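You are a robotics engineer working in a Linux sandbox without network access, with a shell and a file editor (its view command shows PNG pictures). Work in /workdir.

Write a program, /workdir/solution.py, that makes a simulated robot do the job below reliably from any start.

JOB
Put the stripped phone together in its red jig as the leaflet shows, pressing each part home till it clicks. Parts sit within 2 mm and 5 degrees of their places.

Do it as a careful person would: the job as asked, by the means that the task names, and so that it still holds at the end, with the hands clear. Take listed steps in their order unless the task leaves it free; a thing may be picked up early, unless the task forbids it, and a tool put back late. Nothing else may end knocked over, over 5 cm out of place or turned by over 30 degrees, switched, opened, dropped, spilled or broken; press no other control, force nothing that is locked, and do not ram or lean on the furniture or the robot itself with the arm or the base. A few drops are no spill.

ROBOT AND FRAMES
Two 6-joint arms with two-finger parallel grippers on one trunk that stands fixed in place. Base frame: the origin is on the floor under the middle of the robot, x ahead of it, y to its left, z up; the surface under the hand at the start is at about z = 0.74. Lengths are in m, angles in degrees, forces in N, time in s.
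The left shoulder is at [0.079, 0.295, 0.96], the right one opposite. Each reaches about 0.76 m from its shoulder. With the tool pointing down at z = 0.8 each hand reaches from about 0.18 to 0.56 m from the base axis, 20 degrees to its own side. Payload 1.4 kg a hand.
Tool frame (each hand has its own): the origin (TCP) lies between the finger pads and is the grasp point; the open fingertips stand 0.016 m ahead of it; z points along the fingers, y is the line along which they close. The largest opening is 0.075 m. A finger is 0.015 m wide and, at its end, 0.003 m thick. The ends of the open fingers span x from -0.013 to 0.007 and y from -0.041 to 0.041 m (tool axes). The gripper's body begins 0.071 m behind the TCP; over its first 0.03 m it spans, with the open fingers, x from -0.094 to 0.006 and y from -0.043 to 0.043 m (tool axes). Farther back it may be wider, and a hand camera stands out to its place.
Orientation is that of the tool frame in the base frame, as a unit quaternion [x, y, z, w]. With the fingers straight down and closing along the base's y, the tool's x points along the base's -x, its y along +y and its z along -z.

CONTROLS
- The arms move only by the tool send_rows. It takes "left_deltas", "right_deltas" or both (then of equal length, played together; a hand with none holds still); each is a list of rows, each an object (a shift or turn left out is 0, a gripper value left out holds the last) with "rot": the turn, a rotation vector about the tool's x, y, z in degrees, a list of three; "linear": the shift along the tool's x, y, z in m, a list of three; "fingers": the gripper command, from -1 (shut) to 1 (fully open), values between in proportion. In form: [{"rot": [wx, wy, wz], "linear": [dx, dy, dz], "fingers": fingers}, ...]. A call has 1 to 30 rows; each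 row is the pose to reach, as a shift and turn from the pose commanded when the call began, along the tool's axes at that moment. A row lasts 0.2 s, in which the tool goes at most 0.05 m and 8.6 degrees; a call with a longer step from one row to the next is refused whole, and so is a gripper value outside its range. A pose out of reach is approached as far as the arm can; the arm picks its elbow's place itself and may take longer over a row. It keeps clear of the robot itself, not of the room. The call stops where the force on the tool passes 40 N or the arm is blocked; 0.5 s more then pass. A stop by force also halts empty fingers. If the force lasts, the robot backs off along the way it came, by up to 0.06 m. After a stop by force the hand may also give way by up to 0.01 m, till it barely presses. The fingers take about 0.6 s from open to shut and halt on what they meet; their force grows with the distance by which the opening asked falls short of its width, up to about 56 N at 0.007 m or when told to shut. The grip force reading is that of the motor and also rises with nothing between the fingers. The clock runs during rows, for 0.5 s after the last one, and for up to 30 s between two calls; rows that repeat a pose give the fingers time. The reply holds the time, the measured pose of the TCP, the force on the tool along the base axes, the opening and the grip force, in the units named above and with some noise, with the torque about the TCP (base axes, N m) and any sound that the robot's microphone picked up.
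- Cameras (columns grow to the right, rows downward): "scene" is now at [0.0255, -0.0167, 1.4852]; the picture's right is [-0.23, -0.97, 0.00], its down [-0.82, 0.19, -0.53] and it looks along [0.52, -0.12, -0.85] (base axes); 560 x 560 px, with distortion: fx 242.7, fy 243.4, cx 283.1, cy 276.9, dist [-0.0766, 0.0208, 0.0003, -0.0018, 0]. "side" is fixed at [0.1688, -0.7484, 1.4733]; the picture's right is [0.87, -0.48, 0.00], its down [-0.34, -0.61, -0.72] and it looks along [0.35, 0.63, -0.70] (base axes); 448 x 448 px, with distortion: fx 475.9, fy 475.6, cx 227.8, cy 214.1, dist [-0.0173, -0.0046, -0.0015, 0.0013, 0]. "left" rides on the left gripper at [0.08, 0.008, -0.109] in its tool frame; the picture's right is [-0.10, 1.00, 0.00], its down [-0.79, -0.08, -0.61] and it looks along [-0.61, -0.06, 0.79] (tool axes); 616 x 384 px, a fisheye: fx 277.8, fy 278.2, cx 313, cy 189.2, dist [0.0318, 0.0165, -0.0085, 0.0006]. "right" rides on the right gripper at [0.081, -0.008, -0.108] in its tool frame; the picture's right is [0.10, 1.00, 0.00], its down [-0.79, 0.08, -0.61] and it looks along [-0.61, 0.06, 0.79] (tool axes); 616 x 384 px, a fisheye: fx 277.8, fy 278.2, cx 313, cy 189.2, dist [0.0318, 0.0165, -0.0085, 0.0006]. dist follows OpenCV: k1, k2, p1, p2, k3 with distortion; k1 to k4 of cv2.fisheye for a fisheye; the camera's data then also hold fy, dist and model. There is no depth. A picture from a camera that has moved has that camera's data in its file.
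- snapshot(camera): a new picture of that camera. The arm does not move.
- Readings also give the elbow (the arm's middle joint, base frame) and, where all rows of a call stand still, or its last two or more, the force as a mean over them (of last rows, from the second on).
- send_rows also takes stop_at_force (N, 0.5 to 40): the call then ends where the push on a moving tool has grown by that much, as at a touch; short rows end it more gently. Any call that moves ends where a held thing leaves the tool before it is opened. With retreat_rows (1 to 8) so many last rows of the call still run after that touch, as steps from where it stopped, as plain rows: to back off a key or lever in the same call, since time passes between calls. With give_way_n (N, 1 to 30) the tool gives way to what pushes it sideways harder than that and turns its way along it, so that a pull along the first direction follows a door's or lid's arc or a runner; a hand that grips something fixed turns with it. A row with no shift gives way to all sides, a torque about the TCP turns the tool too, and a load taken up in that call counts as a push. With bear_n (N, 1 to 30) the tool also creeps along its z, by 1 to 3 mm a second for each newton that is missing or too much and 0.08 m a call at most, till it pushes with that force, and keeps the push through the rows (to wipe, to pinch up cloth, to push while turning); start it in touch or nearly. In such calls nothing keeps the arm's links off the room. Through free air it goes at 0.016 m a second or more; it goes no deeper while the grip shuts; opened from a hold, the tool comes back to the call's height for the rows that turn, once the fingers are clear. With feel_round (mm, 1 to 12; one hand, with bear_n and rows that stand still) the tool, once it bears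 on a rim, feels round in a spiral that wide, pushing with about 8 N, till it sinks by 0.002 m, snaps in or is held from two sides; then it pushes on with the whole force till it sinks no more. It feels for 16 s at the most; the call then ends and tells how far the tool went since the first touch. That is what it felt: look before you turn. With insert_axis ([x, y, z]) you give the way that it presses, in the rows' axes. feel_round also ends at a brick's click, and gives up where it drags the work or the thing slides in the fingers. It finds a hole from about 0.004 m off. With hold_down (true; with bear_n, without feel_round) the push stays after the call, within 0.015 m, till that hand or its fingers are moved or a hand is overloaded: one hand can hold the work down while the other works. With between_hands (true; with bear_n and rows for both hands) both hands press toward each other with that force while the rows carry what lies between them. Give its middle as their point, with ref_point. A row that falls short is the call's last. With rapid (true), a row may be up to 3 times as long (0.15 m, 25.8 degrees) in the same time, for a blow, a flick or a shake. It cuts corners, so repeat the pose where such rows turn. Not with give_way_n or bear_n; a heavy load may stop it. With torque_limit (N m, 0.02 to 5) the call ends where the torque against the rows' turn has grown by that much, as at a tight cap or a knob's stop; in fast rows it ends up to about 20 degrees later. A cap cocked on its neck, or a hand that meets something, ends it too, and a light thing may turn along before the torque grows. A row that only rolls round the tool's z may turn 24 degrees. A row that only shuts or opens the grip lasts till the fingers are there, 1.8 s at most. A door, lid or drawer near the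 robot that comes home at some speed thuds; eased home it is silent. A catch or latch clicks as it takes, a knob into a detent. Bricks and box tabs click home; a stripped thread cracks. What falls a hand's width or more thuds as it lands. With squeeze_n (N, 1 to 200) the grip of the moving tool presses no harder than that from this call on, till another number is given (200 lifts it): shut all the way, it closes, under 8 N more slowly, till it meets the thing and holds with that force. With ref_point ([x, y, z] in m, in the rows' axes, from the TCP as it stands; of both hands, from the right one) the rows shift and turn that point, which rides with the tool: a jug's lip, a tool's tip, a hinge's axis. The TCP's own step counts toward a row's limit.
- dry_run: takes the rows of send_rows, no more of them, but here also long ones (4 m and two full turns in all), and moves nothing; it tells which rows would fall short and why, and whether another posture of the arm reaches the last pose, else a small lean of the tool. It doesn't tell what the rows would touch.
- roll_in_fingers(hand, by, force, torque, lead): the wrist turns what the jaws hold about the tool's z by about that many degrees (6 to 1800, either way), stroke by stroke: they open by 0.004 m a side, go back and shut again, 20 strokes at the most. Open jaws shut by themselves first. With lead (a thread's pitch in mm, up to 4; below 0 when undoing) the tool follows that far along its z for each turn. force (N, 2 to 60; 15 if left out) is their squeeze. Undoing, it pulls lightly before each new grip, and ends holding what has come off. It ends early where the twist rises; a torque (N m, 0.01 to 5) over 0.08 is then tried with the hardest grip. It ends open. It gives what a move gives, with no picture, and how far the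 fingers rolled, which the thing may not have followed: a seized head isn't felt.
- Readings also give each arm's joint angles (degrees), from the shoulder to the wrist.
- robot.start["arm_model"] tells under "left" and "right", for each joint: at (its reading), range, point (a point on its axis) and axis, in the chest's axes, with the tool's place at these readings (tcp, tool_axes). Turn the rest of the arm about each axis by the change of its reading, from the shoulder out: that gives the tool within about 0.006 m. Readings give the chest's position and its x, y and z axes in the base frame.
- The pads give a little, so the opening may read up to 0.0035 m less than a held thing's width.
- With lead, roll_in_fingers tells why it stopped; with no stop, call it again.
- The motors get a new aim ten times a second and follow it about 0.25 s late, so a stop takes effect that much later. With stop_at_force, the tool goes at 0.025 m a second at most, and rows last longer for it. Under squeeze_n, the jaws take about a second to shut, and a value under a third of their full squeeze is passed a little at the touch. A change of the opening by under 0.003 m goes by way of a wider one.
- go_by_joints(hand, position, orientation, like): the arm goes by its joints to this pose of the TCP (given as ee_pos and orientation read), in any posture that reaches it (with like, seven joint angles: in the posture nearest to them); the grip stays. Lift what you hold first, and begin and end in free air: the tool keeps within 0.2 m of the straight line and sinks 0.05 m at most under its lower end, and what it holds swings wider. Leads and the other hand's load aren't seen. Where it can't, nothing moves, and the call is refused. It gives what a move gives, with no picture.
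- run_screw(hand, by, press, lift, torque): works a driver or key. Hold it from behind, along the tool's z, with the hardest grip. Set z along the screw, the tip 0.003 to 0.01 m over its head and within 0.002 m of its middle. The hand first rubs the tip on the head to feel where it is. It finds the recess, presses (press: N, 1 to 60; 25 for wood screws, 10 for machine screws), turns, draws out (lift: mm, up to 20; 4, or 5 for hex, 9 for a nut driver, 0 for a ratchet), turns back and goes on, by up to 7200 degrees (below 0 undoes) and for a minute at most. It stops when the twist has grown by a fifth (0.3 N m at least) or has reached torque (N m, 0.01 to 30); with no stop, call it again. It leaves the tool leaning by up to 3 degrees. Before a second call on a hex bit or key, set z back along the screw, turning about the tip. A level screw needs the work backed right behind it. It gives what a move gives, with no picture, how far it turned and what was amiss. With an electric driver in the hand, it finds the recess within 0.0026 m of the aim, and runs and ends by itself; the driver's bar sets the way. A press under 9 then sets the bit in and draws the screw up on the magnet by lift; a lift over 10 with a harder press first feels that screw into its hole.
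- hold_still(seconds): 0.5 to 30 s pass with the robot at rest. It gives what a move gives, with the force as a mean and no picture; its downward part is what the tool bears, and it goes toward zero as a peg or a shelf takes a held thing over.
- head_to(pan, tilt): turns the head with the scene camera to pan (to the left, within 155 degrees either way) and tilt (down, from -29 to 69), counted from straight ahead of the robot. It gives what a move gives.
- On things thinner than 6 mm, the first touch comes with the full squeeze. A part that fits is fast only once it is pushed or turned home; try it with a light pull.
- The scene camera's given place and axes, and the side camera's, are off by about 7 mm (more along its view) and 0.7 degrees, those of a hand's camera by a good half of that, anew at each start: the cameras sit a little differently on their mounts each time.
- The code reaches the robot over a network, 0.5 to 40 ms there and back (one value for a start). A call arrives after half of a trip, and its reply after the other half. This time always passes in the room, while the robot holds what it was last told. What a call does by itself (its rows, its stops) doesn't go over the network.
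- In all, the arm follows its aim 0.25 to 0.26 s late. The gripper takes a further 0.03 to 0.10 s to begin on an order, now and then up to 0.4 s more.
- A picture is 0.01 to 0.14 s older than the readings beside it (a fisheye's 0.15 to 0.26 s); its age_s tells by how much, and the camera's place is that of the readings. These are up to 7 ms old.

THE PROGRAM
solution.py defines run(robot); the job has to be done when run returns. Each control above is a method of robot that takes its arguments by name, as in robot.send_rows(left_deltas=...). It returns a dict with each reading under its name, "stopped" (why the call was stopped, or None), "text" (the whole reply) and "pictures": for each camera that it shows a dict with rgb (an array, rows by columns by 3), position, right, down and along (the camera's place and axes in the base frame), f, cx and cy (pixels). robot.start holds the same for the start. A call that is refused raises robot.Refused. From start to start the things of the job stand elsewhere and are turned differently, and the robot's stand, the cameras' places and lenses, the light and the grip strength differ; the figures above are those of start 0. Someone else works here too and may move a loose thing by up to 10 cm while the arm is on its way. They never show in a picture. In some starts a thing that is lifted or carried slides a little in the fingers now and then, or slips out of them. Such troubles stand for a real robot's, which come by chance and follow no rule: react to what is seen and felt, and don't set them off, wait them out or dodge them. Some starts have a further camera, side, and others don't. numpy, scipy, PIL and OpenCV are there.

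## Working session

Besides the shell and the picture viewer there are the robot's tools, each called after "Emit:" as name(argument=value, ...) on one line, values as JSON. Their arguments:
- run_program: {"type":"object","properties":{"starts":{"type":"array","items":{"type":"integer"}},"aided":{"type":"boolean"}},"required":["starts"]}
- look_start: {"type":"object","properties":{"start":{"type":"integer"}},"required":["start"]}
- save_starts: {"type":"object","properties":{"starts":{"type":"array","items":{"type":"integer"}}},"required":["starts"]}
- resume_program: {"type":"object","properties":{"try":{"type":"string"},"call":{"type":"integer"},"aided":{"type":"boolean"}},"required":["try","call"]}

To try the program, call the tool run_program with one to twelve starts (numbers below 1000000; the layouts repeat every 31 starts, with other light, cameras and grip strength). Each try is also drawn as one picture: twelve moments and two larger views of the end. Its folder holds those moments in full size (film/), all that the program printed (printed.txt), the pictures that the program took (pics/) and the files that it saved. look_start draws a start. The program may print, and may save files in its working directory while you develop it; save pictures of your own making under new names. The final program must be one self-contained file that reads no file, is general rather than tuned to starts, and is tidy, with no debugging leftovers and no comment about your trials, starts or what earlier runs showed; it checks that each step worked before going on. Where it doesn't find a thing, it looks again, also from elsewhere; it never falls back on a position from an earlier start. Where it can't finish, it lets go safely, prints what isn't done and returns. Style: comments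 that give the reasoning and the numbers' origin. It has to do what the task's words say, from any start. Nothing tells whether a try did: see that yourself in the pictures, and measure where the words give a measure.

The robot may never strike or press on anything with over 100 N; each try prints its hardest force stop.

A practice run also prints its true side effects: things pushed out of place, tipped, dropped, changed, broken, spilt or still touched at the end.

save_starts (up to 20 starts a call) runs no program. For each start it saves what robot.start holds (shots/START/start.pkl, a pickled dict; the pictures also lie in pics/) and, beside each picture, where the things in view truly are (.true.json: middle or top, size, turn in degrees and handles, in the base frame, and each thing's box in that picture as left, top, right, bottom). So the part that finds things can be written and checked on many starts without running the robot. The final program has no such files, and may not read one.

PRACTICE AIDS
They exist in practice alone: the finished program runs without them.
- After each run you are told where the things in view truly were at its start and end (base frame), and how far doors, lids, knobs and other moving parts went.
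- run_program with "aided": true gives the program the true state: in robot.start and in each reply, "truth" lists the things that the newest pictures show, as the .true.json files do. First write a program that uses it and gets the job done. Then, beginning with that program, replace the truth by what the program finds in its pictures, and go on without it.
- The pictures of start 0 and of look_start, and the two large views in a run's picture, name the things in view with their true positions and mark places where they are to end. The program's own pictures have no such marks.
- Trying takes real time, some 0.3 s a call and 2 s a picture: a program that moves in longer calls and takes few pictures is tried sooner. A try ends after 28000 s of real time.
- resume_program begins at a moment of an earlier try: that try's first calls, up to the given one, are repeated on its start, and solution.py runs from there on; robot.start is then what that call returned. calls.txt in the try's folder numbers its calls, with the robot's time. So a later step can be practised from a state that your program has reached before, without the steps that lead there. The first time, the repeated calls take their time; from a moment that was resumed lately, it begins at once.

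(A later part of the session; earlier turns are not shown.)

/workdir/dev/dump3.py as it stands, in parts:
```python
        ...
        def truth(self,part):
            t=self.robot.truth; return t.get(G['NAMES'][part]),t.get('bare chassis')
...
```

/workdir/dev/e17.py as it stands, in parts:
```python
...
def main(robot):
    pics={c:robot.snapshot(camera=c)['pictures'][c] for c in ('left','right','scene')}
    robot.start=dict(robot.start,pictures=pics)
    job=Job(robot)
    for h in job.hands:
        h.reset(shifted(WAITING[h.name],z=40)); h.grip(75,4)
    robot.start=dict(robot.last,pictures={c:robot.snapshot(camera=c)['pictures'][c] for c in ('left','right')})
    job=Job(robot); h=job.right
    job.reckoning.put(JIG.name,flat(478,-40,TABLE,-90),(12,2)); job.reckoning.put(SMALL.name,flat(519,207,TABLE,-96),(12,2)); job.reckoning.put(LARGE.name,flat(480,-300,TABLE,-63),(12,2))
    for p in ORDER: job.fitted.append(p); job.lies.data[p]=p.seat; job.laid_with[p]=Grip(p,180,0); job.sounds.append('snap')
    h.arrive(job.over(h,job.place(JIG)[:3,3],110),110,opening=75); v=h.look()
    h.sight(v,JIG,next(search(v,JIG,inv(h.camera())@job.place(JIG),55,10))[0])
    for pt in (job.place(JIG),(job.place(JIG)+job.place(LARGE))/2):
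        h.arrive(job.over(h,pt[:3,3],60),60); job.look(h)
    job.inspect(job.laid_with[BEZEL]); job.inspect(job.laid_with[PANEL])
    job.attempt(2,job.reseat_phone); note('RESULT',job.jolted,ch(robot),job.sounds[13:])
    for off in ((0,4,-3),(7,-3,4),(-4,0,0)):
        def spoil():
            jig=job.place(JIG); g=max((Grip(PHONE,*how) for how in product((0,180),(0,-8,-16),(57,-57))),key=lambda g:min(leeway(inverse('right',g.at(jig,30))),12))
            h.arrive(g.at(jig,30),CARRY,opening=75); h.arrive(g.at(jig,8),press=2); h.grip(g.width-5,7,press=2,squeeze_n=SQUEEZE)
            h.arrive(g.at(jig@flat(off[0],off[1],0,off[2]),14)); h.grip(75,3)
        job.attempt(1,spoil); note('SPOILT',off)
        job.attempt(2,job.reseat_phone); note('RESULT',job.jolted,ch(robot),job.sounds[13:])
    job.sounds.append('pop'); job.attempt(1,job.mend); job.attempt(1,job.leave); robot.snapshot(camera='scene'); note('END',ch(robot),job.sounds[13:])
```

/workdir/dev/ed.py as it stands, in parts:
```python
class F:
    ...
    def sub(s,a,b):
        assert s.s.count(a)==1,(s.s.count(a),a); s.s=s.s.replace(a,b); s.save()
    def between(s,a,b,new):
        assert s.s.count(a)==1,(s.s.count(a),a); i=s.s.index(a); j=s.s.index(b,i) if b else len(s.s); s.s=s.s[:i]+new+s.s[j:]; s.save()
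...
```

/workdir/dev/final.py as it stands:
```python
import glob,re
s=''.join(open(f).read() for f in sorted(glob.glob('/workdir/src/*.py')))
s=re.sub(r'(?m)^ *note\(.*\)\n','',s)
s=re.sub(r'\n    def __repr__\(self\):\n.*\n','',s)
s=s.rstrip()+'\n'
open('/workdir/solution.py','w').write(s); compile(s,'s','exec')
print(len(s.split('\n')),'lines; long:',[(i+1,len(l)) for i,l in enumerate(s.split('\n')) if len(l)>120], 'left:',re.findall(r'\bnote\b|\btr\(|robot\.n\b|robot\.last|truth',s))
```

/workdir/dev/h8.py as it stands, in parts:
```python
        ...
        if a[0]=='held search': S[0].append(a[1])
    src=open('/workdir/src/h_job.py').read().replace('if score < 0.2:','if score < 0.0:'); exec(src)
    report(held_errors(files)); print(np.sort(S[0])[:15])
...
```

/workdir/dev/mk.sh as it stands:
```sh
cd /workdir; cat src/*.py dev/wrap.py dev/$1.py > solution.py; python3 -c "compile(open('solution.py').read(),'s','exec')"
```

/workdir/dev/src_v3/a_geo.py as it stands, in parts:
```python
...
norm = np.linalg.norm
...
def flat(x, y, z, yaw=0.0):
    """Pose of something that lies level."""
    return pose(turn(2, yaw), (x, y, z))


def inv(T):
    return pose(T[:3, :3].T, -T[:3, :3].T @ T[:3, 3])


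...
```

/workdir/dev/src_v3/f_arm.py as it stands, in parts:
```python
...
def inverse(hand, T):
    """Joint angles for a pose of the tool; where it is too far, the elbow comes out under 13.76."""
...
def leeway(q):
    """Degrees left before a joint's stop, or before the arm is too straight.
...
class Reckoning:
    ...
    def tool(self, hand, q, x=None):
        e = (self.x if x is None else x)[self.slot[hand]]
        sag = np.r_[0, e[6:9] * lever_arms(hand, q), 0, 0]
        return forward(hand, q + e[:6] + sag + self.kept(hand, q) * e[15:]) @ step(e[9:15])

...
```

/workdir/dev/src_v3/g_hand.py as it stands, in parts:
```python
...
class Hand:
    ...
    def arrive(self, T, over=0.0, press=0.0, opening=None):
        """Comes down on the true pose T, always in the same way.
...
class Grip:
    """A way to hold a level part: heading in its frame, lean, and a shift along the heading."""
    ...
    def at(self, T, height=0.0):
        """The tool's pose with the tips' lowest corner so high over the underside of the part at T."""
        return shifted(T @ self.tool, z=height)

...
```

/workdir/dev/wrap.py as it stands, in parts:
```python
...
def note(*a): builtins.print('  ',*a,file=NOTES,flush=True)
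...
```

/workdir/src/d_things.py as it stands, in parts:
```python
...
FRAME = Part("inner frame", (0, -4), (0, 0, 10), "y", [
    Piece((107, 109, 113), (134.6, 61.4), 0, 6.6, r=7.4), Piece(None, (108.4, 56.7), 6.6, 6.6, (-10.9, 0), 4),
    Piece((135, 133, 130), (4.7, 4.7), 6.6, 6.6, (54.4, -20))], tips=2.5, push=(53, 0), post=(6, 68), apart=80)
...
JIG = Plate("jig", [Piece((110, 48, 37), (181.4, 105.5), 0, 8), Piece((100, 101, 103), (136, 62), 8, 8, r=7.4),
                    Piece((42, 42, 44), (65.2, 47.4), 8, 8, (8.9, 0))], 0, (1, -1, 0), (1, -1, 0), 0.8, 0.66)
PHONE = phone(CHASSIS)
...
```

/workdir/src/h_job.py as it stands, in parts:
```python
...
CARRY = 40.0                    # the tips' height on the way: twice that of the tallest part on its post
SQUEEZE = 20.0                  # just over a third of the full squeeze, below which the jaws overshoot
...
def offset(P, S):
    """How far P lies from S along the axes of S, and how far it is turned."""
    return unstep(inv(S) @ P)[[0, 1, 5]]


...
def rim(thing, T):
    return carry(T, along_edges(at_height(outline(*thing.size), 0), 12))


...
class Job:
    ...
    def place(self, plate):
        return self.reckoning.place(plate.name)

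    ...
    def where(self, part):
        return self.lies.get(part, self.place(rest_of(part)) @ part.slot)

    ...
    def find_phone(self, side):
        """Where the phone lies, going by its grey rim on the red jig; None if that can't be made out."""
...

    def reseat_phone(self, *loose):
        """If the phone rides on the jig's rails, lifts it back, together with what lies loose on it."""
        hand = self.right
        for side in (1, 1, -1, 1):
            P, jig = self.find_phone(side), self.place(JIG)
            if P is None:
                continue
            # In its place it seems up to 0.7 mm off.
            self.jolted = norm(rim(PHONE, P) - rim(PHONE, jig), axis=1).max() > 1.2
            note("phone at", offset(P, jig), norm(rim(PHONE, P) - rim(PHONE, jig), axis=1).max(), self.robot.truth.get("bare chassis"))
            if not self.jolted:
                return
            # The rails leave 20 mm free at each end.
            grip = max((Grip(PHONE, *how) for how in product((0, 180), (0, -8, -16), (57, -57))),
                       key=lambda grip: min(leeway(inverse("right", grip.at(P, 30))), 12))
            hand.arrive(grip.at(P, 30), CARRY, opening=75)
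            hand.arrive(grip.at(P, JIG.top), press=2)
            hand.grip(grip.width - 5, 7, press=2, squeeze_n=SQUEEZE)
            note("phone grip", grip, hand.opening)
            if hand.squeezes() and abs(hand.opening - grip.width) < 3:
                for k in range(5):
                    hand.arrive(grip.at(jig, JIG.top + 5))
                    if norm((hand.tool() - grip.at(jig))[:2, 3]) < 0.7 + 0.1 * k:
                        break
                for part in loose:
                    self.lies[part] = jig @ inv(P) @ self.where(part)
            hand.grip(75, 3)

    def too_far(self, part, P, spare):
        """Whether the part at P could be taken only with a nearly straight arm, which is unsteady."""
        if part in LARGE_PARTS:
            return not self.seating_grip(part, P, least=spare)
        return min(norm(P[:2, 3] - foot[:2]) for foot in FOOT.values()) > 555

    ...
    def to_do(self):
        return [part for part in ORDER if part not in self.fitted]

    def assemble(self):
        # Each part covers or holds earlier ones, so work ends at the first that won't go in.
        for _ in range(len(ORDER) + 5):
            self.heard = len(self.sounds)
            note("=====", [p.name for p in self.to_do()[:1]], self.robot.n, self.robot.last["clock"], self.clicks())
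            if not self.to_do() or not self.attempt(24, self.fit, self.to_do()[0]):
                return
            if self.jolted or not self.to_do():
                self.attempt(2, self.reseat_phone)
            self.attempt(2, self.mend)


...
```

```bash
cd /workdir; grep -v "look \|miss " runs/043_start171/notes.txt | sed "s/'name': 'bare chassis', //; s/'size': \[[^]]*\], //; s/, 'box.*//" | cut -c1-200
```

```text
   [4 go_by_joints] ['stops so far: 1, the hardest at 40 N']
   [5 send_rows] ['stops so far: 1, the hardest at 40 N']
   [6 send_rows] ['stops so far: 1, the hardest at 40 N']
   [7 go_by_joints] ['stops so far: 1, the hardest at 40 N']
   [8 send_rows] ['stops so far: 1, the hardest at 40 N']
   [9 send_rows] ['stops so far: 1, the hardest at 40 N']
   [12 send_rows] ['stops so far: 1, the hardest at 40 N']
   [14 send_rows] ['stops so far: 1, the hardest at 40 N']
   [16 send_rows] ['stops so far: 1, the hardest at 40 N']
   [18 send_rows] ['stops so far: 1, the hardest at 40 N']
   [19 send_rows] ['stops so far: 1, the hardest at 40 N']
   [21 send_rows] ['stops so far: 1, the hardest at 40 N']
   [23 send_rows] ['stops so far: 1, the hardest at 40 N']
   [24 send_rows] ['stops so far: 1, the hardest at 40 N']
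   phone [np.int64(89), np.int64(89), np.int64(89), np.int64(89), np.int64(89), np.int64(89), np.int64(89), None, None]
   phone at [-5.57  0.61  3.11] 8.49242174148083 {'centre': [0.479, -0.035, 0.752], 'yaw': -87.0, 'tilt': 0, 'foot_top_z': [0.75, 0.754]}
   [26 send_rows] ['stops so far: 1, the hardest at 40 N']
   [27 send_rows] ['stops so far: 1, the hardest at 40 N']
   [28 send_rows] ['stops so far: 1, the hardest at 40 N']
   phone grip Grip(180, 0, -57) 66.9
   [29 send_rows] ['heard: pop', 'stops so far: 1, the hardest at 40 N']
   [30 send_rows] ['stops so far: 1, the hardest at 40 N']
   [31 send_rows] ['stops so far: 1, the hardest at 40 N']
   phone [np.int64(88), np.int64(88), np.int64(88), np.int64(88), np.int64(88), np.int64(88), np.int64(88), None, np.int64(88)]
   phone at [-6.38  1.67  3.79] 10.522764016131179 {'centre': [0.48, -0.034, 0.752], 'yaw': -86.0, 'tilt': 2, 'foot_top_z': [0.748, 0.755]}
   [33 send_rows] ['stops so far: 1, the hardest at 40 N']
   [34 send_rows] ['stops so far: 1, the hardest at 40 N']
   [35 send_rows] ['stops so far: 1, the hardest at 40 N']
   phone grip Grip(180, 0, -57) 61.9
   [36 send_rows] ['heard: snap', 'stops so far: 1, the hardest at 40 N']
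   [37 send_rows] ['stops so far: 1, the hardest at 40 N']
   [38 send_rows] ['stops so far: 1, the hardest at 40 N']
   [39 send_rows] ['stops so far: 1, the hardest at 40 N']
   [40 send_rows] ['stops so far: 1, the hardest at 40 N']
   [41 send_rows] ['stops so far: 1, the hardest at 40 N']
   [42 send_rows] ['stops so far: 1, the hardest at 40 N']
   phone [np.int64(69), None, np.int64(69), np.int64(69), None, np.int64(69), np.int64(69), None, np.int64(69)]
   phone at [ 0.73  1.95 -0.42] 2.624844500945601 {'centre': [0.479, -0.04, 0.751], 'yaw': -90.0, 'tilt': 2, 'foot_top_z': [0.748, 0.754]}
   [44 send_rows] ['stops so far: 1, the hardest at 40 N']
   [45 send_rows] ['stops so far: 1, the hardest at 40 N']
   [46 send_rows] ['stops so far: 1, the hardest at 40 N']
   [47 send_rows] ['stops so far: 1, the hardest at 40 N']
   phone grip Grip(180, 0, -57) 61.800000000000004
   [48 send_rows] ['stops so far: 1, the hardest at 40 N']
   [49 send_rows] ['stops so far: 1, the hardest at 40 N']
   [50 send_rows] ['stops so far: 1, the hardest at 40 N']
   [51 send_rows] ['stops so far: 1, the hardest at 40 N']
   phone [np.int64(88), np.int64(88), None, np.int64(88), np.int64(88), None, np.int64(88), np.int64(88), None]
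   phone at [-0.32 -1.02  1.27] 2.730597274844561 {'centre': [0.477, -0.04, 0.751], 'yaw': -89.0, 'tilt': 2, 'foot_top_z': [0.748, 0.754]}
   [53 send_rows] ['stops so far: 1, the hardest at 40 N']
   [54 send_rows] ['stops so far: 1, the hardest at 40 N']
   [55 send_rows] ['heard: pop, pop', 'stops so far: 1, the hardest at 40 N']
   phone grip Grip(180, 0, -57) 62.199999999999996
   [56 send_rows] ['heard: snap', 'stops so far: 1, the hardest at 40 N']
   [57 send_rows] ['stops so far: 1, the hardest at 40 N']
   [58 send_rows] ['stops so far: 1, the hardest at 40 N']
   [59 send_rows] ['stops so far: 1, the hardest at 40 N']
   [60 send_rows] ['stops so far: 1, the hardest at 40 N']
   [61 send_rows] ['stops so far: 1, the hardest at 40 N']
   [62 send_rows] ['stops so far: 1, the hardest at 40 N']
   RESULT True (([0.478, -0.042, 0.751], -90.0, 1), ([0.478, -0.041, 0.76], -90.0, 1)) ['pop', 'snap', 'pop', 'pop', 'snap']
   [63 send_rows] ['stops so far: 1, the hardest at 40 N']
   [64 send_rows] ['stops so far: 1, the hardest at 40 N']
   [65 send_rows] ['stops so far: 1, the hardest at 40 N']
   [66 send_rows] ['stops so far: 1, the hardest at 40 N']
   [67 send_rows] ['stops so far: 1, the hardest at 40 N']
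   [68 send_rows] ['stops so far: 1, the hardest at 40 N']
   SPOILT (0, 4, -3)
   [69 send_rows] ['stops so far: 1, the hardest at 40 N']
   phone [np.int64(80), np.int64(80), np.int64(80), np.int64(80), None, np.int64(80), np.int64(80), None, np.int64(80)]
   phone at [ 1.93  2.16 -2.94] 6.660414926466632 {'centre': [0.481, -0.043, 0.752], 'yaw': -92.0, 'tilt': 2, 'foot_top_z': [0.748, 0.755]}
   [71 send_rows] ['stops so far: 1, the hardest at 40 N']
   [72 send_rows] ['stops so far: 1, the hardest at 40 N']
   [73 send_rows] ['heard: pop', 'stops so far: 1, the hardest at 40 N']
   phone grip Grip(180, 0, -57) 61.800000000000004
   [74 send_rows] ['heard: snap', 'stops so far: 1, the hardest at 40 N']
   [75 send_rows] ['stops so far: 1, the hardest at 40 N']
   [76 send_rows] ['stops so far: 1, the hardest at 40 N']
   [77 send_rows] ['stops so far: 1, the hardest at 40 N']
   [78 send_rows] ['stops so far: 1, the hardest at 40 N']
   phone [np.int64(87), np.int64(87), None, np.int64(87), np.int64(87), None, np.int64(87), np.int64(87), None]
   phone at [ 1.53 -0.99 -0.19] 2.029716499701615 {'centre': [0.478, -0.042, 0.751], 'yaw': -90.0, 'tilt': 1, 'foot_top_z': [0.748, 0.754]}
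   [80 send_rows] ['stops so far: 1, the hardest at 40 N']
   [81 send_rows] ['stops so far: 1, the hardest at 40 N']
   [82 send_rows] ['stops so far: 1, the hardest at 40 N']
   phone grip Grip(180, 0, -57) 61.9
   [83 send_rows] ['stops so far: 1, the hardest at 40 N']
   [84 send_rows] ['stops so far: 1, the hardest at 40 N']
   [85 send_rows] ['stops so far: 1, the hardest at 40 N']
   [86 send_rows] ['stops so far: 1, the hardest at 40 N']
   [87 send_rows] ['stops so far: 1, the hardest at 40 N']
   phone [np.int64(97), None, np.int64(97), np.int64(97), None, np.int64(97), np.int64(97), None, np.int64(97)]
   phone at [2.32 0.65 0.22] 2.608555455372955 {'centre': [0.478, -0.042, 0.751], 'yaw': -90.0, 'tilt': 1, 'foot_top_z': [0.748, 0.754]}
   [89 send_rows] ['stops so far: 1, the hardest at 40 N']
   [90 send_rows] ['stops so far: 1, the hardest at 40 N']
   [91 send_rows] ['stops so far: 1, the hardest at 40 N']
   [92 send_rows] ['stops so far: 1, the hardest at 40 N']
   phone grip Grip(180, 0, -57) 61.699999999999996
   [93 send_rows] ['stops so far: 1, the hardest at 40 N']
   [94 send_rows] ['stops so far: 1, the hardest at 40 N']
   [95 send_rows] ['stops so far: 1, the hardest at 40 N']
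   [96 send_rows] ['stops so far: 1, the hardest at 40 N']
   [97 send_rows] ['stops so far: 1, the hardest at 40 N']
   phone [np.int64(97), np.int64(97), None, np.int64(97), np.int64(97), None, np.int64(97), None, None]
   phone at [-1.11 -0.38  0.13] 1.3025002891111304 {'centre': [0.478, -0.04, 0.75], 'yaw': -90.0, 'tilt': 0, 'foot_top_z': [0.748, 0.752]}
   [99 send_rows] ['stops so far: 1, the hardest at 40 N']
   [100 send_rows] ['stops so far: 1, the hardest at 40 N']
   [101 send_rows] ['stops so far: 1, the hardest at 40 N']
   phone grip Grip(180, 0, -57) 61.800000000000004
   [102 send_rows] ['stops so far: 1, the hardest at 40 N']
   [103 send_rows] ['stops so far: 1, the hardest at 40 N']
   [104 send_rows] ['stops so far: 1, the hardest at 40 N']
   [105 send_rows] ['stops so far: 1, the hardest at 40 N']
   RESULT True (([0.478, -0.042, 0.751], -90.0, 1), ([0.478, -0.041, 0.76], -90.0, 1)) ['pop', 'snap', 'pop', 'pop', 'snap', 'pop', 'snap']
   [106 send_rows] ['stops so far: 1, the hardest at 40 N']
   [107 send_rows] ['stops so far: 1, the hardest at 40 N']
   [108 send_rows] ['stops so far: 1, the hardest at 40 N']
   [109 send_rows] ['stops so far: 1, the hardest at 40 N']
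   [110 send_rows] ['stops so far: 1, the hardest at 40 N']
   [111 send_rows] ['stops so far: 1, the hardest at 40 N']
   SPOILT (7, -3, 4)
   [112 send_rows] ['stops so far: 1, the hardest at 40 N']
   phone [np.int64(61), np.int64(61), None, None, None, None, np.int64(61), np.int64(61), None]
   phone at [ 9.4  -5.56  3.66] 15.149493227469415 {'centre': [0.474, -0.051, 0.752], 'yaw': -86.0, 'tilt': 2, 'foot_top_z': [0.748, 0.756]}
   [114 send_rows] ['stops so far: 1, the hardest at 40 N']
   [115 send_rows] ['stops so far: 1, the hardest at 40 N']
   [116 send_rows] ['stops so far: 1, the hardest at 40 N']
   [117 send_rows] ['stops so far: 1, the hardest at 40 N']
   phone grip Grip(0, -16, 57) 61.6
   [118 send_rows] ['stops so far: 1, the hardest at 40 N']
   [119 send_rows] ['stops so far: 1, the hardest at 40 N']
   [120 send_rows] ['stops so far: 1, the hardest at 40 N']
   [121 send_rows] ['stops so far: 1, the hardest at 40 N']
   [122 send_rows] ['stops so far: 1, the hardest at 40 N']
   [123 send_rows] ['stops so far: 1, the hardest at 40 N']
   [124 send_rows] ['stops so far: 1, the hardest at 40 N']
   [125 send_rows] ['stops so far: 1, the hardest at 40 N']
   [126 send_rows] ['stops so far: 1, the hardest at 40 N']
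   phone [np.int64(91), np.int64(91), None, np.int64(91), np.int64(91), None, np.int64(91), np.int64(91), None]
   phone at [ 3.5  -0.51 -0.06] 3.580012493208021 {'centre': [0.478, -0.044, 0.751], 'yaw': -90.0, 'tilt': 1, 'foot_top_z': [0.748, 0.754]}
   [128 send_rows] ['stops so far: 1, the hardest at 40 N']
   [129 send_rows] ['stops so far: 1, the hardest at 40 N']
   [130 send_rows] ['stops so far: 1, the hardest at 40 N']
   phone grip Grip(180, 0, -57) 61.9
   [131 send_rows] ['stops so far: 1, the hardest at 40 N']
   [132 send_rows] ['stops so far: 1, the hardest at 40 N']
   [133 send_rows] ['stops so far: 1, the hardest at 40 N']
   [134 send_rows] ['stops so far: 1, the hardest at 40 N']
   [135 send_rows] ['stops so far: 1, the hardest at 40 N']
   [136 send_rows] ['stops so far: 1, the hardest at 40 N']
   [137 send_rows] ['stops so far: 1, the hardest at 40 N']
   [138 send_rows] ['stops so far: 1, the hardest at 40 N']
   phone [np.int64(92), None, np.int64(92), np.int64(92), None, np.int64(92), np.int64(92), None, np.int64(92)]
   phone at [3.5  0.54 0.46] 3.8972237560241303 {'centre': [0.478, -0.043, 0.751], 'yaw': -90.0, 'tilt': 1, 'foot_top_z': [0.748, 0.754]}
   [140 send_rows] ['stops so far: 1, the hardest at 40 N']
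   [141 send_rows] ['stops so far: 1, the hardest at 40 N']
   [142 send_rows] ['stops so far: 1, the hardest at 40 N']
   [143 send_rows] ['stops so far: 1, the hardest at 40 N']
   phone grip Grip(180, 0, -57) 61.800000000000004
   [144 send_rows] ['stops so far: 1, the hardest at 40 N']
   [145 send_rows] ['stops so far: 1, the hardest at 40 N']
   [146 send_rows] ['stops so far: 1, the hardest at 40 N']
   [147 send_rows] ['stops so far: 1, the hardest at 40 N']
   [148 send_rows] ['stops so far: 1, the hardest at 40 N']
   [149 send_rows] ['stops so far: 1, the hardest at 40 N']
   phone [np.int64(99), np.int64(99), None, np.int64(99), np.int64(99), None, np.int64(99), None, None]
   phone at [-0.47 -0.17  0.03] 0.5211111208272392 {'centre': [0.478, -0.04, 0.75], 'yaw': -90.0, 'tilt': 0, 'foot_top_z': [0.748, 0.752]}
   RESULT False (([0.478, -0.04, 0.75], -90.0, 0), ([0.478, -0.04, 0.759], -90.0, 0)) ['pop', 'snap', 'pop', 'pop', 'snap', 'pop', 'snap']
   [151 send_rows] ['stops so far: 1, the hardest at 40 N']
   [152 send_rows] ['stops so far: 1, the hardest at 40 N']
   [153 send_rows] ['stops so far: 1, the hardest at 40 N']
   [154 send_rows] ['stops so far: 1, the hardest at 40 N']
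   [155 send_rows] ['stops so far: 1, the hardest at 40 N']
   [156 send_rows] ['stops so far: 1, the hardest at 40 N']
   SPOILT (-4, 0, 0)
   [157 send_rows] ['stops so far: 1, the hardest at 40 N']
   phone [np.int64(83), np.int64(83), None, np.int64(83), np.int64(83), None, np.int64(83), np.int64(83), None]
   phone at [-4.72 -1.07  0.26] 5.056499572114469 {'centre': [0.478, -0.037, 0.751], 'yaw': -90.0, 'tilt': 1, 'foot_top_z': [0.748, 0.754]}
   [159 send_rows] ['stops so far: 1, the hardest at 40 N']
   [160 send_rows] ['stops so far: 1, the hardest at 40 N']
   [161 send_rows] ['stops so far: 1, the hardest at 40 N']
   phone grip Grip(180, 0, -57) 72.7
   [162 send_rows] ['stops so far: 1, the hardest at 40 N']
   [163 send_rows] ['stops so far: 1, the hardest at 40 N']
   [164 send_rows] ['stops so far: 1, the hardest at 40 N']
   phone [np.int64(81), np.int64(81), None, np.int64(81), np.int64(81), None, np.int64(81), np.int64(81), None]
   phone at [-4.78 -1.06  0.31] 5.1448856619069865 {'centre': [0.478, -0.037, 0.751], 'yaw': -90.0, 'tilt': 1, 'foot_top_z': [0.748, 0.754]}
   [166 send_rows] ['stops so far: 1, the hardest at 40 N']
   [167 send_rows] ['stops so far: 1, the hardest at 40 N']
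   [168 send_rows] ['stops so far: 1, the hardest at 40 N']
   phone grip Grip(180, 0, -57) 61.6
   [169 send_rows] ['stops so far: 1, the hardest at 40 N']
   [170 send_rows] ['stops so far: 1, the hardest at 40 N']
   [171 send_rows] ['stops so far: 1, the hardest at 40 N']
   [172 send_rows] ['stops so far: 1, the hardest at 40 N']
   [173 send_rows] ['stops so far: 1, the hardest at 40 N']
   [174 send_rows] ['stops so far: 1, the hardest at 40 N']
   [175 send_rows] ['stops so far: 1, the hardest at 40 N']
   phone [np.int64(98), None, np.int64(98), np.int64(98), None, None, np.int64(98), None, np.int64(98)]
   phone at [2.17 0.57 0.39] 2.5939998002838243 {'centre': [0.478, -0.042, 0.751], 'yaw': -90.0, 'tilt': 1, 'foot_top_z': [0.748, 0.754]}
   [177 send_rows] ['stops so far: 1, the hardest at 40 N']
   [178 send_rows] ['stops so far: 1, the hardest at 40 N']
   [179 send_rows] ['stops so far: 1, the hardest at 40 N']
   [180 send_rows] ['stops so far: 1, the hardest at 40 N']
   phone grip Grip(180, 0, -57) 61.9
   [181 send_rows] ['stops so far: 1, the hardest at 40 N']
   [182 send_rows] ['stops so far: 1, the hardest at 40 N']
   [183 send_rows] ['stops so far: 1, the hardest at 40 N']
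   [184 send_rows] ['stops so far: 1, the hardest at 40 N']
   [185 send_rows] ['stops so far: 1, the hardest at 40 N']
   [186 send_rows] ['stops so far: 1, the hardest at 40 N']
   [187 send_rows] ['stops so far: 1, the hardest at 40 N']
   [188 send_rows] ['stops so far: 1, the hardest at 40 N']
   phone [np.int64(98), np.int64(98), None, np.int64(98), np.int64(98), None, np.int64(98), np.int64(98), None]
   phone at [-0.73 -0.05  0.59] 1.2872132307838344 {'centre': [0.478, -0.04, 0.75], 'yaw': -90.0, 'tilt': 0, 'foot_top_z': [0.748, 0.752]}
   [190 send_rows] ['stops so far: 1, the hardest at 40 N']
   [191 send_rows] ['stops so far: 1, the hardest at 40 N']
   [192 send_rows] ['stops so far: 1, the hardest at 40 N']
   phone grip Grip(180, 0, -57) 61.400000000000006
   [193 send_rows] ['stops so far: 1, the hardest at 40 N']
   [194 send_rows] ['stops so far: 1, the hardest at 40 N']
   [195 send_rows] ['stops so far: 1, the hardest at 40 N']
   [196 send_rows] ['stops so far: 1, the hardest at 40 N']
   [197 send_rows] ['stops so far: 1, the hardest at 40 N']
   [198 send_rows] ['stops so far: 1, the hardest at 40 N']
   RESULT True (([0.478, -0.04, 0.75], -90.0, 0), ([0.478, -0.04, 0.759], -90.0, 0)) ['pop', 'snap', 'pop', 'pop', 'snap', 'pop', 'snap']
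   mend back panel [0. 0. 0.]
   [199 send_rows] ['stops so far: 1, the hardest at 40 N']
   [201 send_rows] ['stops so far: 1, the hardest at 40 N']
   [202 send_rows] ['heard: snap', 'stops so far: 1, the hardest at 40 N']
   touch [ 0.99  0.52 -0.84] [0.8 1.4 4.7] lean 0
   [203 send_rows] ['stops so far: 1, the hardest at 40 N']
   mend lens bezel [0. 0. 0.]
   [204 send_rows] ['stops so far: 1, the hardest at 40 N']
   locate lens bezel 0.61 [-0.75  0.12 -2.8 ]
      fit [-0.47  0.48 -1.25] 19.5 tilt [0.   0.02] TRUTH [ 0.  -0.2 -1. ] tilt 0 z [19. 21.]
   lies [-0.47  0.48 -1.25]
   [206 send_rows] ['stops so far: 1, the hardest at 40 N']
   [207 send_rows] ['stops so far: 1, the hardest at 40 N']
   touch [-0.73  0.17  0.63] [-1.9 -2.8  2. ] lean 0
   [208 send_rows] ['stops so far: 1, the hardest at 40 N']
   press 4 [-1.08  1.15 -0.31] [-0.1 -0.3  5.7]
   [209 send_rows] ['heard: pop', 'stops so far: 1, the hardest at 40 N']
   press 6 [-2.3   1.15 -1.21] [-2.5 -1.3  6.4]
   [210 send_rows] ['stops so far: 1, the hardest at 40 N']
   [211 send_rows] ['stops so far: 1, the hardest at 40 N']
   END (([0.478, -0.04, 0.75], -90.0, 0), ([0.478, -0.041, 0.758], -90.0, 0)) ['pop', 'snap', 'pop', 'pop', 'snap', 'pop', 'snap', 'pop', 'snap', 'pop']
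   real time 741 {'snapshot': (29, 47), 'go_by_joints': (2, 2), 'send_rows': (181, 687)} clock 1550.2
```

```bash
cd /workdir; export OMP_NUM_THREADS=1 OPENBLAS_NUM_THREADS=1
cat > /tmp/e.py <<'EOF'
exec(open('/workdir/dev/ed.py').read())
f=F('h_job.py')
f.between('    def reseat_phone(self, *loose):','    def too_far(','''    def reseat_phone(self, *loose):
        """If the phone rides on the jig's rails, lifts it back with what lies loose on it; says whether it is in."""
        hand = self.right
        # In its place it seems up to 0.7 mm off, or 1.3 mm with its frame on; on a rail, 2 mm or more.
        within = 1.2 if loose and FRAME not in self.fitted else 1.9
        for side in (1, 1, -1, 1):
            P, jig = self.find_phone(side), self.place(JIG)
            if P is None:
                continue
            self.jolted = norm(rim(PHONE, P) - rim(PHONE, jig), axis=1).max() > within
            note("phone at", offset(P, jig), norm(rim(PHONE, P) - rim(PHONE, jig), axis=1).max(), self.robot.truth.get("bare chassis"))
            if not self.jolted:
                return True
            # The rails leave 20 mm free at each end.
            grip = max((Grip(PHONE, *how) for how in product((0, 180), (0, -8, -16), (57, -57))),
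                       key=lambda grip: min(leeway(inverse("right", grip.at(P, 30))), 12))
            hand.arrive(grip.at(P, 30), CARRY, opening=75)
            hand.arrive(grip.at(P, JIG.top), press=2)
            # The usual squeeze would shear the frame or the panel out of its catches.
            hand.grip(grip.width - 5, 9, press=2, squeeze_n=7 if FRAME in self.fitted else SQUEEZE)
            note("phone grip", grip, hand.opening, hand.reply["right_grasp_force"])
            if abs(hand.opening - grip.width) < 3:
                for k in range(5):
                    hand.arrive(grip.at(jig, JIG.top + 5))
                    if norm((hand.tool() - grip.at(jig))[:2, 3]) < 0.7 + 0.1 * k:
                        break
                for part in loose:
                    self.lies[part] = jig @ inv(P) @ self.where(part)
            hand.grip(75, 3)
        return False

''')
f.sub('''            if self.jolted or not self.to_do():
''','''            if self.jolted:
''')
# the hold as it truly is: the tips may have come down some mm along the phone from where they were sent
f.sub('''            if abs(hand.opening - grip.width) < 3:
                for k in range(5):
                    hand.arrive(grip.at(jig, JIG.top + 5))
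                    if norm((hand.tool() - grip.at(jig))[:2, 3]) < 0.7 + 0.1 * k:
''','''            if abs(hand.opening - grip.width) < 3:
                # The jaws have centred the phone sideways, but not lengthwise.
                target = jig @ flat(offset(hand.tool() @ inv(grip.tool), P)[0], 0, 0)
                for k in range(5):
                    hand.arrive(grip.at(target, JIG.top + 5))
                    if norm((hand.tool() - grip.at(target))[:2, 3]) < 0.7 + 0.1 * k:
''')
EOF
python3 /tmp/e.py
python3 - <<'EOF'
s=open('/workdir/dev/e17.py').read()
i=s.index("    for off in"); j=s.index("    job.sounds.append('pop')")
s=s[:i]+s[j:].replace("job.sounds.append('pop'); ","")
open('/workdir/dev/e18.py','w').write(s)
EOF
sh dev/mk.sh e18
```

```text
(no output)
```

Emit:
resume_program(try="042_start171", call=441, aided=true)

```text
start 171: the program ran to its end; ended at 1145 s after 47 calls; force stops 0; side effects: none; picture: runs/044_start171/film.png
truly, at the start (base frame, m): main camera middle [0.457, 0.213, 0.755], turned -96.0 degrees; green main board middle [0.518, 0.269, 0.755], turned -96.0 degrees; copper shield middle [0.568, 0.139, 0.754], turned -96.0 degrees; blue charging board middle [0.505, 0.146, 0.754], turned -96.0 degrees; black loudspeaker middle [0.581, 0.262, 0.755], turned -96.0 degrees; white phone battery middle [0.374, -0.295, 0.755], turned -63.0 degrees; orange flex strip middle [0.422, -0.39, 0.754], turned -63.0 degrees; black board cover middle [0.573, 0.201, 0.756], turned -96.0 degrees; silver inner frame middle [0.476, -0.302, 0.756], turned -63.0 degrees; grey back panel middle [0.562, -0.258, 0.754], turned -63.0 degrees; twin lens bezel middle [0.511, 0.208, 0.754], turned -96.0 degrees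; bare chassis middle [0.478, -0.04, 0.75], turned -90.0 degrees; small parts rest middle [0.519, 0.207, 0.746], turned -96.0 degrees; large parts rest middle [0.48, -0.3, 0.746], turned -63.0 degrees; orange plug middle [0.379, 0.623, 0.745], turned -90.0 degrees
truly, at the end (base frame, m): silver inner frame middle [0.478, -0.04, 0.754], turned -90.0 degrees; grey back panel middle [0.478, -0.04, 0.758], turned -90.0 degrees; twin lens bezel middle [0.46, 0.008, 0.76], turned -90.0 degrees; large parts rest middle [0.48, -0.3, 0.746], turned -63.0 degrees; small parts rest middle [0.519, 0.207, 0.746], turned -96.0 degrees; orange plug middle [0.379, 0.623, 0.745], turned -90.0 degrees; bare chassis middle [0.478, -0.04, 0.75], turned -90.0 degrees; microscope head middle [0.51, -0.62, 0.818], turned -90.0 degrees; silver camera tube middle [0.628, -0.61, 0.763], turned -90.0 degrees
```

```bash
cd /workdir; grep -v "look \|miss \|\] \['stops so far\|phone \[" runs/044_start171/notes.txt | sed "s/'name': 'bare chassis', //; s/'size': \[[^]]*\], //; s/, 'box.*//" | cut -c1-200
```

```text
   phone at [-5.73  0.63  3.08] 8.608022404726567 {'centre': [0.479, -0.035, 0.752], 'yaw': -87.0, 'tilt': 0, 'foot_top_z': [0.75, 0.754]}
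   phone grip Grip(180, 0, -57) 67.3 5.5
   phone at [-5.68  0.61  3.06] 8.53073730336342 {'centre': [0.479, -0.035, 0.752], 'yaw': -87.0, 'tilt': 0, 'foot_top_z': [0.75, 0.754]}
   [35 send_rows] ['heard: pop', 'stops so far: 1, the hardest at 40 N']
   phone grip Grip(180, 0, -57) 61.9 10.8
   [36 send_rows] ['heard: snap', 'stops so far: 1, the hardest at 40 N']
   phone at [0.55 0.35 0.3 ] 1.0062920014708938 {'centre': [0.478, -0.04, 0.75], 'yaw': -90.0, 'tilt': 0, 'foot_top_z': [0.748, 0.752]}
   RESULT False (([0.478, -0.04, 0.75], -90.0, 0), ([0.478, -0.04, 0.758], -90.0, 0)) ['pop', 'snap']
   END (([0.478, -0.04, 0.75], -90.0, 0), ([0.478, -0.04, 0.758], -90.0, 0)) ['pop', 'snap']
   real time 116 {'snapshot': (14, 26), 'go_by_joints': (2, 2), 'send_rows': (31, 87)} clock 1145.3
```

```bash
cd /workdir; export OMP_NUM_THREADS=1 OPENBLAS_NUM_THREADS=1; python3 dev/final.py; cp solution.py dev/final_v4.py; rm -rf dev/src_v4; cp -r src dev/src_v4; diff dev/final_v3.py solution.py | grep '^>' | cut -c1-130
```

```text
1949 lines; long: [] left: []
>         self.tips, self.push = tips, np.array([*push, 0.0])
> def phone(top):
>     """The phone as a whole, with its rim built up to this height."""
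>     return Plate("phone", [Piece(GREY, (136, 62), 8, top, r=7.4)], 9, (-1, 1, 0), (-1, 1, 0), 0.8, 1.4)
> 
> 
> PHONE = phone(CHASSIS)
>         self.jolted = False     # whether the phone may have left its place since it was last seen there
>         # A part that has clicked while it was held may have taken the phone along.
>         self.jolted |= len(self.sounds) > self.heard
>         point = carry(self.seat(grip.part), grip.part.push + (0, 0, 25))
>     def press(self, grip, spot):
>         """Presses on a spot of the part with the shut fingertips, harder and harder, till something clicks."""
>         T = tip_at(self.stance(grip), carry(self.where(part), spot + (0, 0, top)))
>         if norm(spot) > 20:
>     def find_phone(self, side):
>         """Where the phone lies, going by its grey rim on the red jig; None if that can't be made out."""
>         hand.arrive(self.over(hand, self.place(JIG)[:3, 3], 60, side), 60, opening=75)
>         built = phone(max([CHASSIS] + [p.seat[2, 3] + p.top for p in (FRAME, PANEL) if p in self.fitted]))
>         fits = [fit_plate(view, built, T, prior, T @ flat(x, y, 0)) for x, y in product((0, -12, 12), repeat=2)]
>         return level(hand.camera() @ max(filter(None, fits), key=lambda fit: fit[2])[0], TABLE) if any(fits) else None
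>     def reseat_phone(self, *loose):
>         """If the phone rides on the jig's rails, lifts it back with what lies loose on it; says whether it is in."""
>         # In its place it seems up to 0.7 mm off, or 1.3 mm with its frame on; on a rail, 2 mm or more.
>         within = 1.2 if loose and FRAME not in self.fitted else 1.9
>         for side in (1, 1, -1, 1):
>             P, jig = self.find_phone(side), self.place(JIG)
>             if P is None:
>                 continue
>             self.jolted = norm(rim(PHONE, P) - rim(PHONE, jig), axis=1).max() > within
>             if not self.jolted:
>                 return True
>             # The usual squeeze would shear the frame or the panel out of its catches.
>             hand.grip(grip.width - 5, 9, press=2, squeeze_n=7 if FRAME in self.fitted else SQUEEZE)
>             if abs(hand.opening - grip.width) < 3:
>                 # The jaws have centred the phone sideways, but not lengthwise.
>                 target = jig @ flat(offset(hand.tool() @ inv(grip.tool), P)[0], 0, 0)
>                     hand.arrive(grip.at(target, JIG.top + 5))
>                     if norm((hand.tool() - grip.at(target))[:2, 3]) < 0.7 + 0.1 * k:
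>                 for part in loose:
>                     self.lies[part] = jig @ inv(P) @ self.where(part)
>         return False
>         # The corners of a part must be within 2 mm, or they rest on its pocket's walls; the flex has no pocket.
>         most = 4 if part is FLEX else min(3.6, 2 / part.radius / DEG)
>             self.press(self.laid_with[part], part.push)
>     def bare_spot(self, part):
>         """Where the tips can press a fitted part, 4 mm clear of the later ones; None if it is covered."""
>         # The frame is open but for its lower end.
>         later = [p for p in self.fitted[self.fitted.index(part) + 1:] if p is not FRAME or part.seat[0, 3] > 40]
>         spots = [spot for spot in (part.push, *at_height(grid(part.size - 6, 2), 0))
>                  if all(gap(p, p.seat, carry(part.seat, spot)) > 4 for p in later)]
>         return min(spots, key=lambda spot: norm(spot - part.push), default=None)
> 
>     def has_shifted(self, part):
>         """Whether a part that had clicked is now seen too far off to be pressed again."""
>         try:
>             askew = not self.lies_right(self.laid_with[part], 4)
>         except Lost:
>             return False
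>         return askew and (part is FRAME or norm(offset(self.where(part), self.seat(part))[:2]) > 4)
> 
>         """A pop tells that a part has come out, but not which: those within reach are pressed again."""
>         # The last has only just been pressed, so its neighbours come first.
>         for part in sorted(self.fitted, key=lambda p: (p is last, gap(last, last.seat, rim(p, p.seat)))):
>             spot = self.bare_spot(part) if self.clicks() < len(self.fitted) else None
>             if spot is None:
>                 continue
>             if (spot != part.push).any() or FRAME in self.fitted and part is not last:
>                 # A half covered part can't have gone anywhere; the picture only tells where the hand is.
>                 self.inspect(self.laid_with[part])
>             elif self.has_shifted(part):
>             self.press(self.laid_with[part], spot)
>         self.jolted |= self.right.stopped
>             elif hand.stopped and not hand.held:
>                 # The fingers may just have shut on something that is fast.
>                 hand.grip(min(75, hand.opening + 9), 3)
>                 # A loose frame or panel hides the phone's rim.
>                 if part in self.laid_with and part not in (FRAME, PANEL):
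>             if self.jolted:
>                 self.attempt(2, self.reseat_phone)
>     if job.jolted:
>         print("Not sure: the phone wasn't seen to lie square in its jig.")
```

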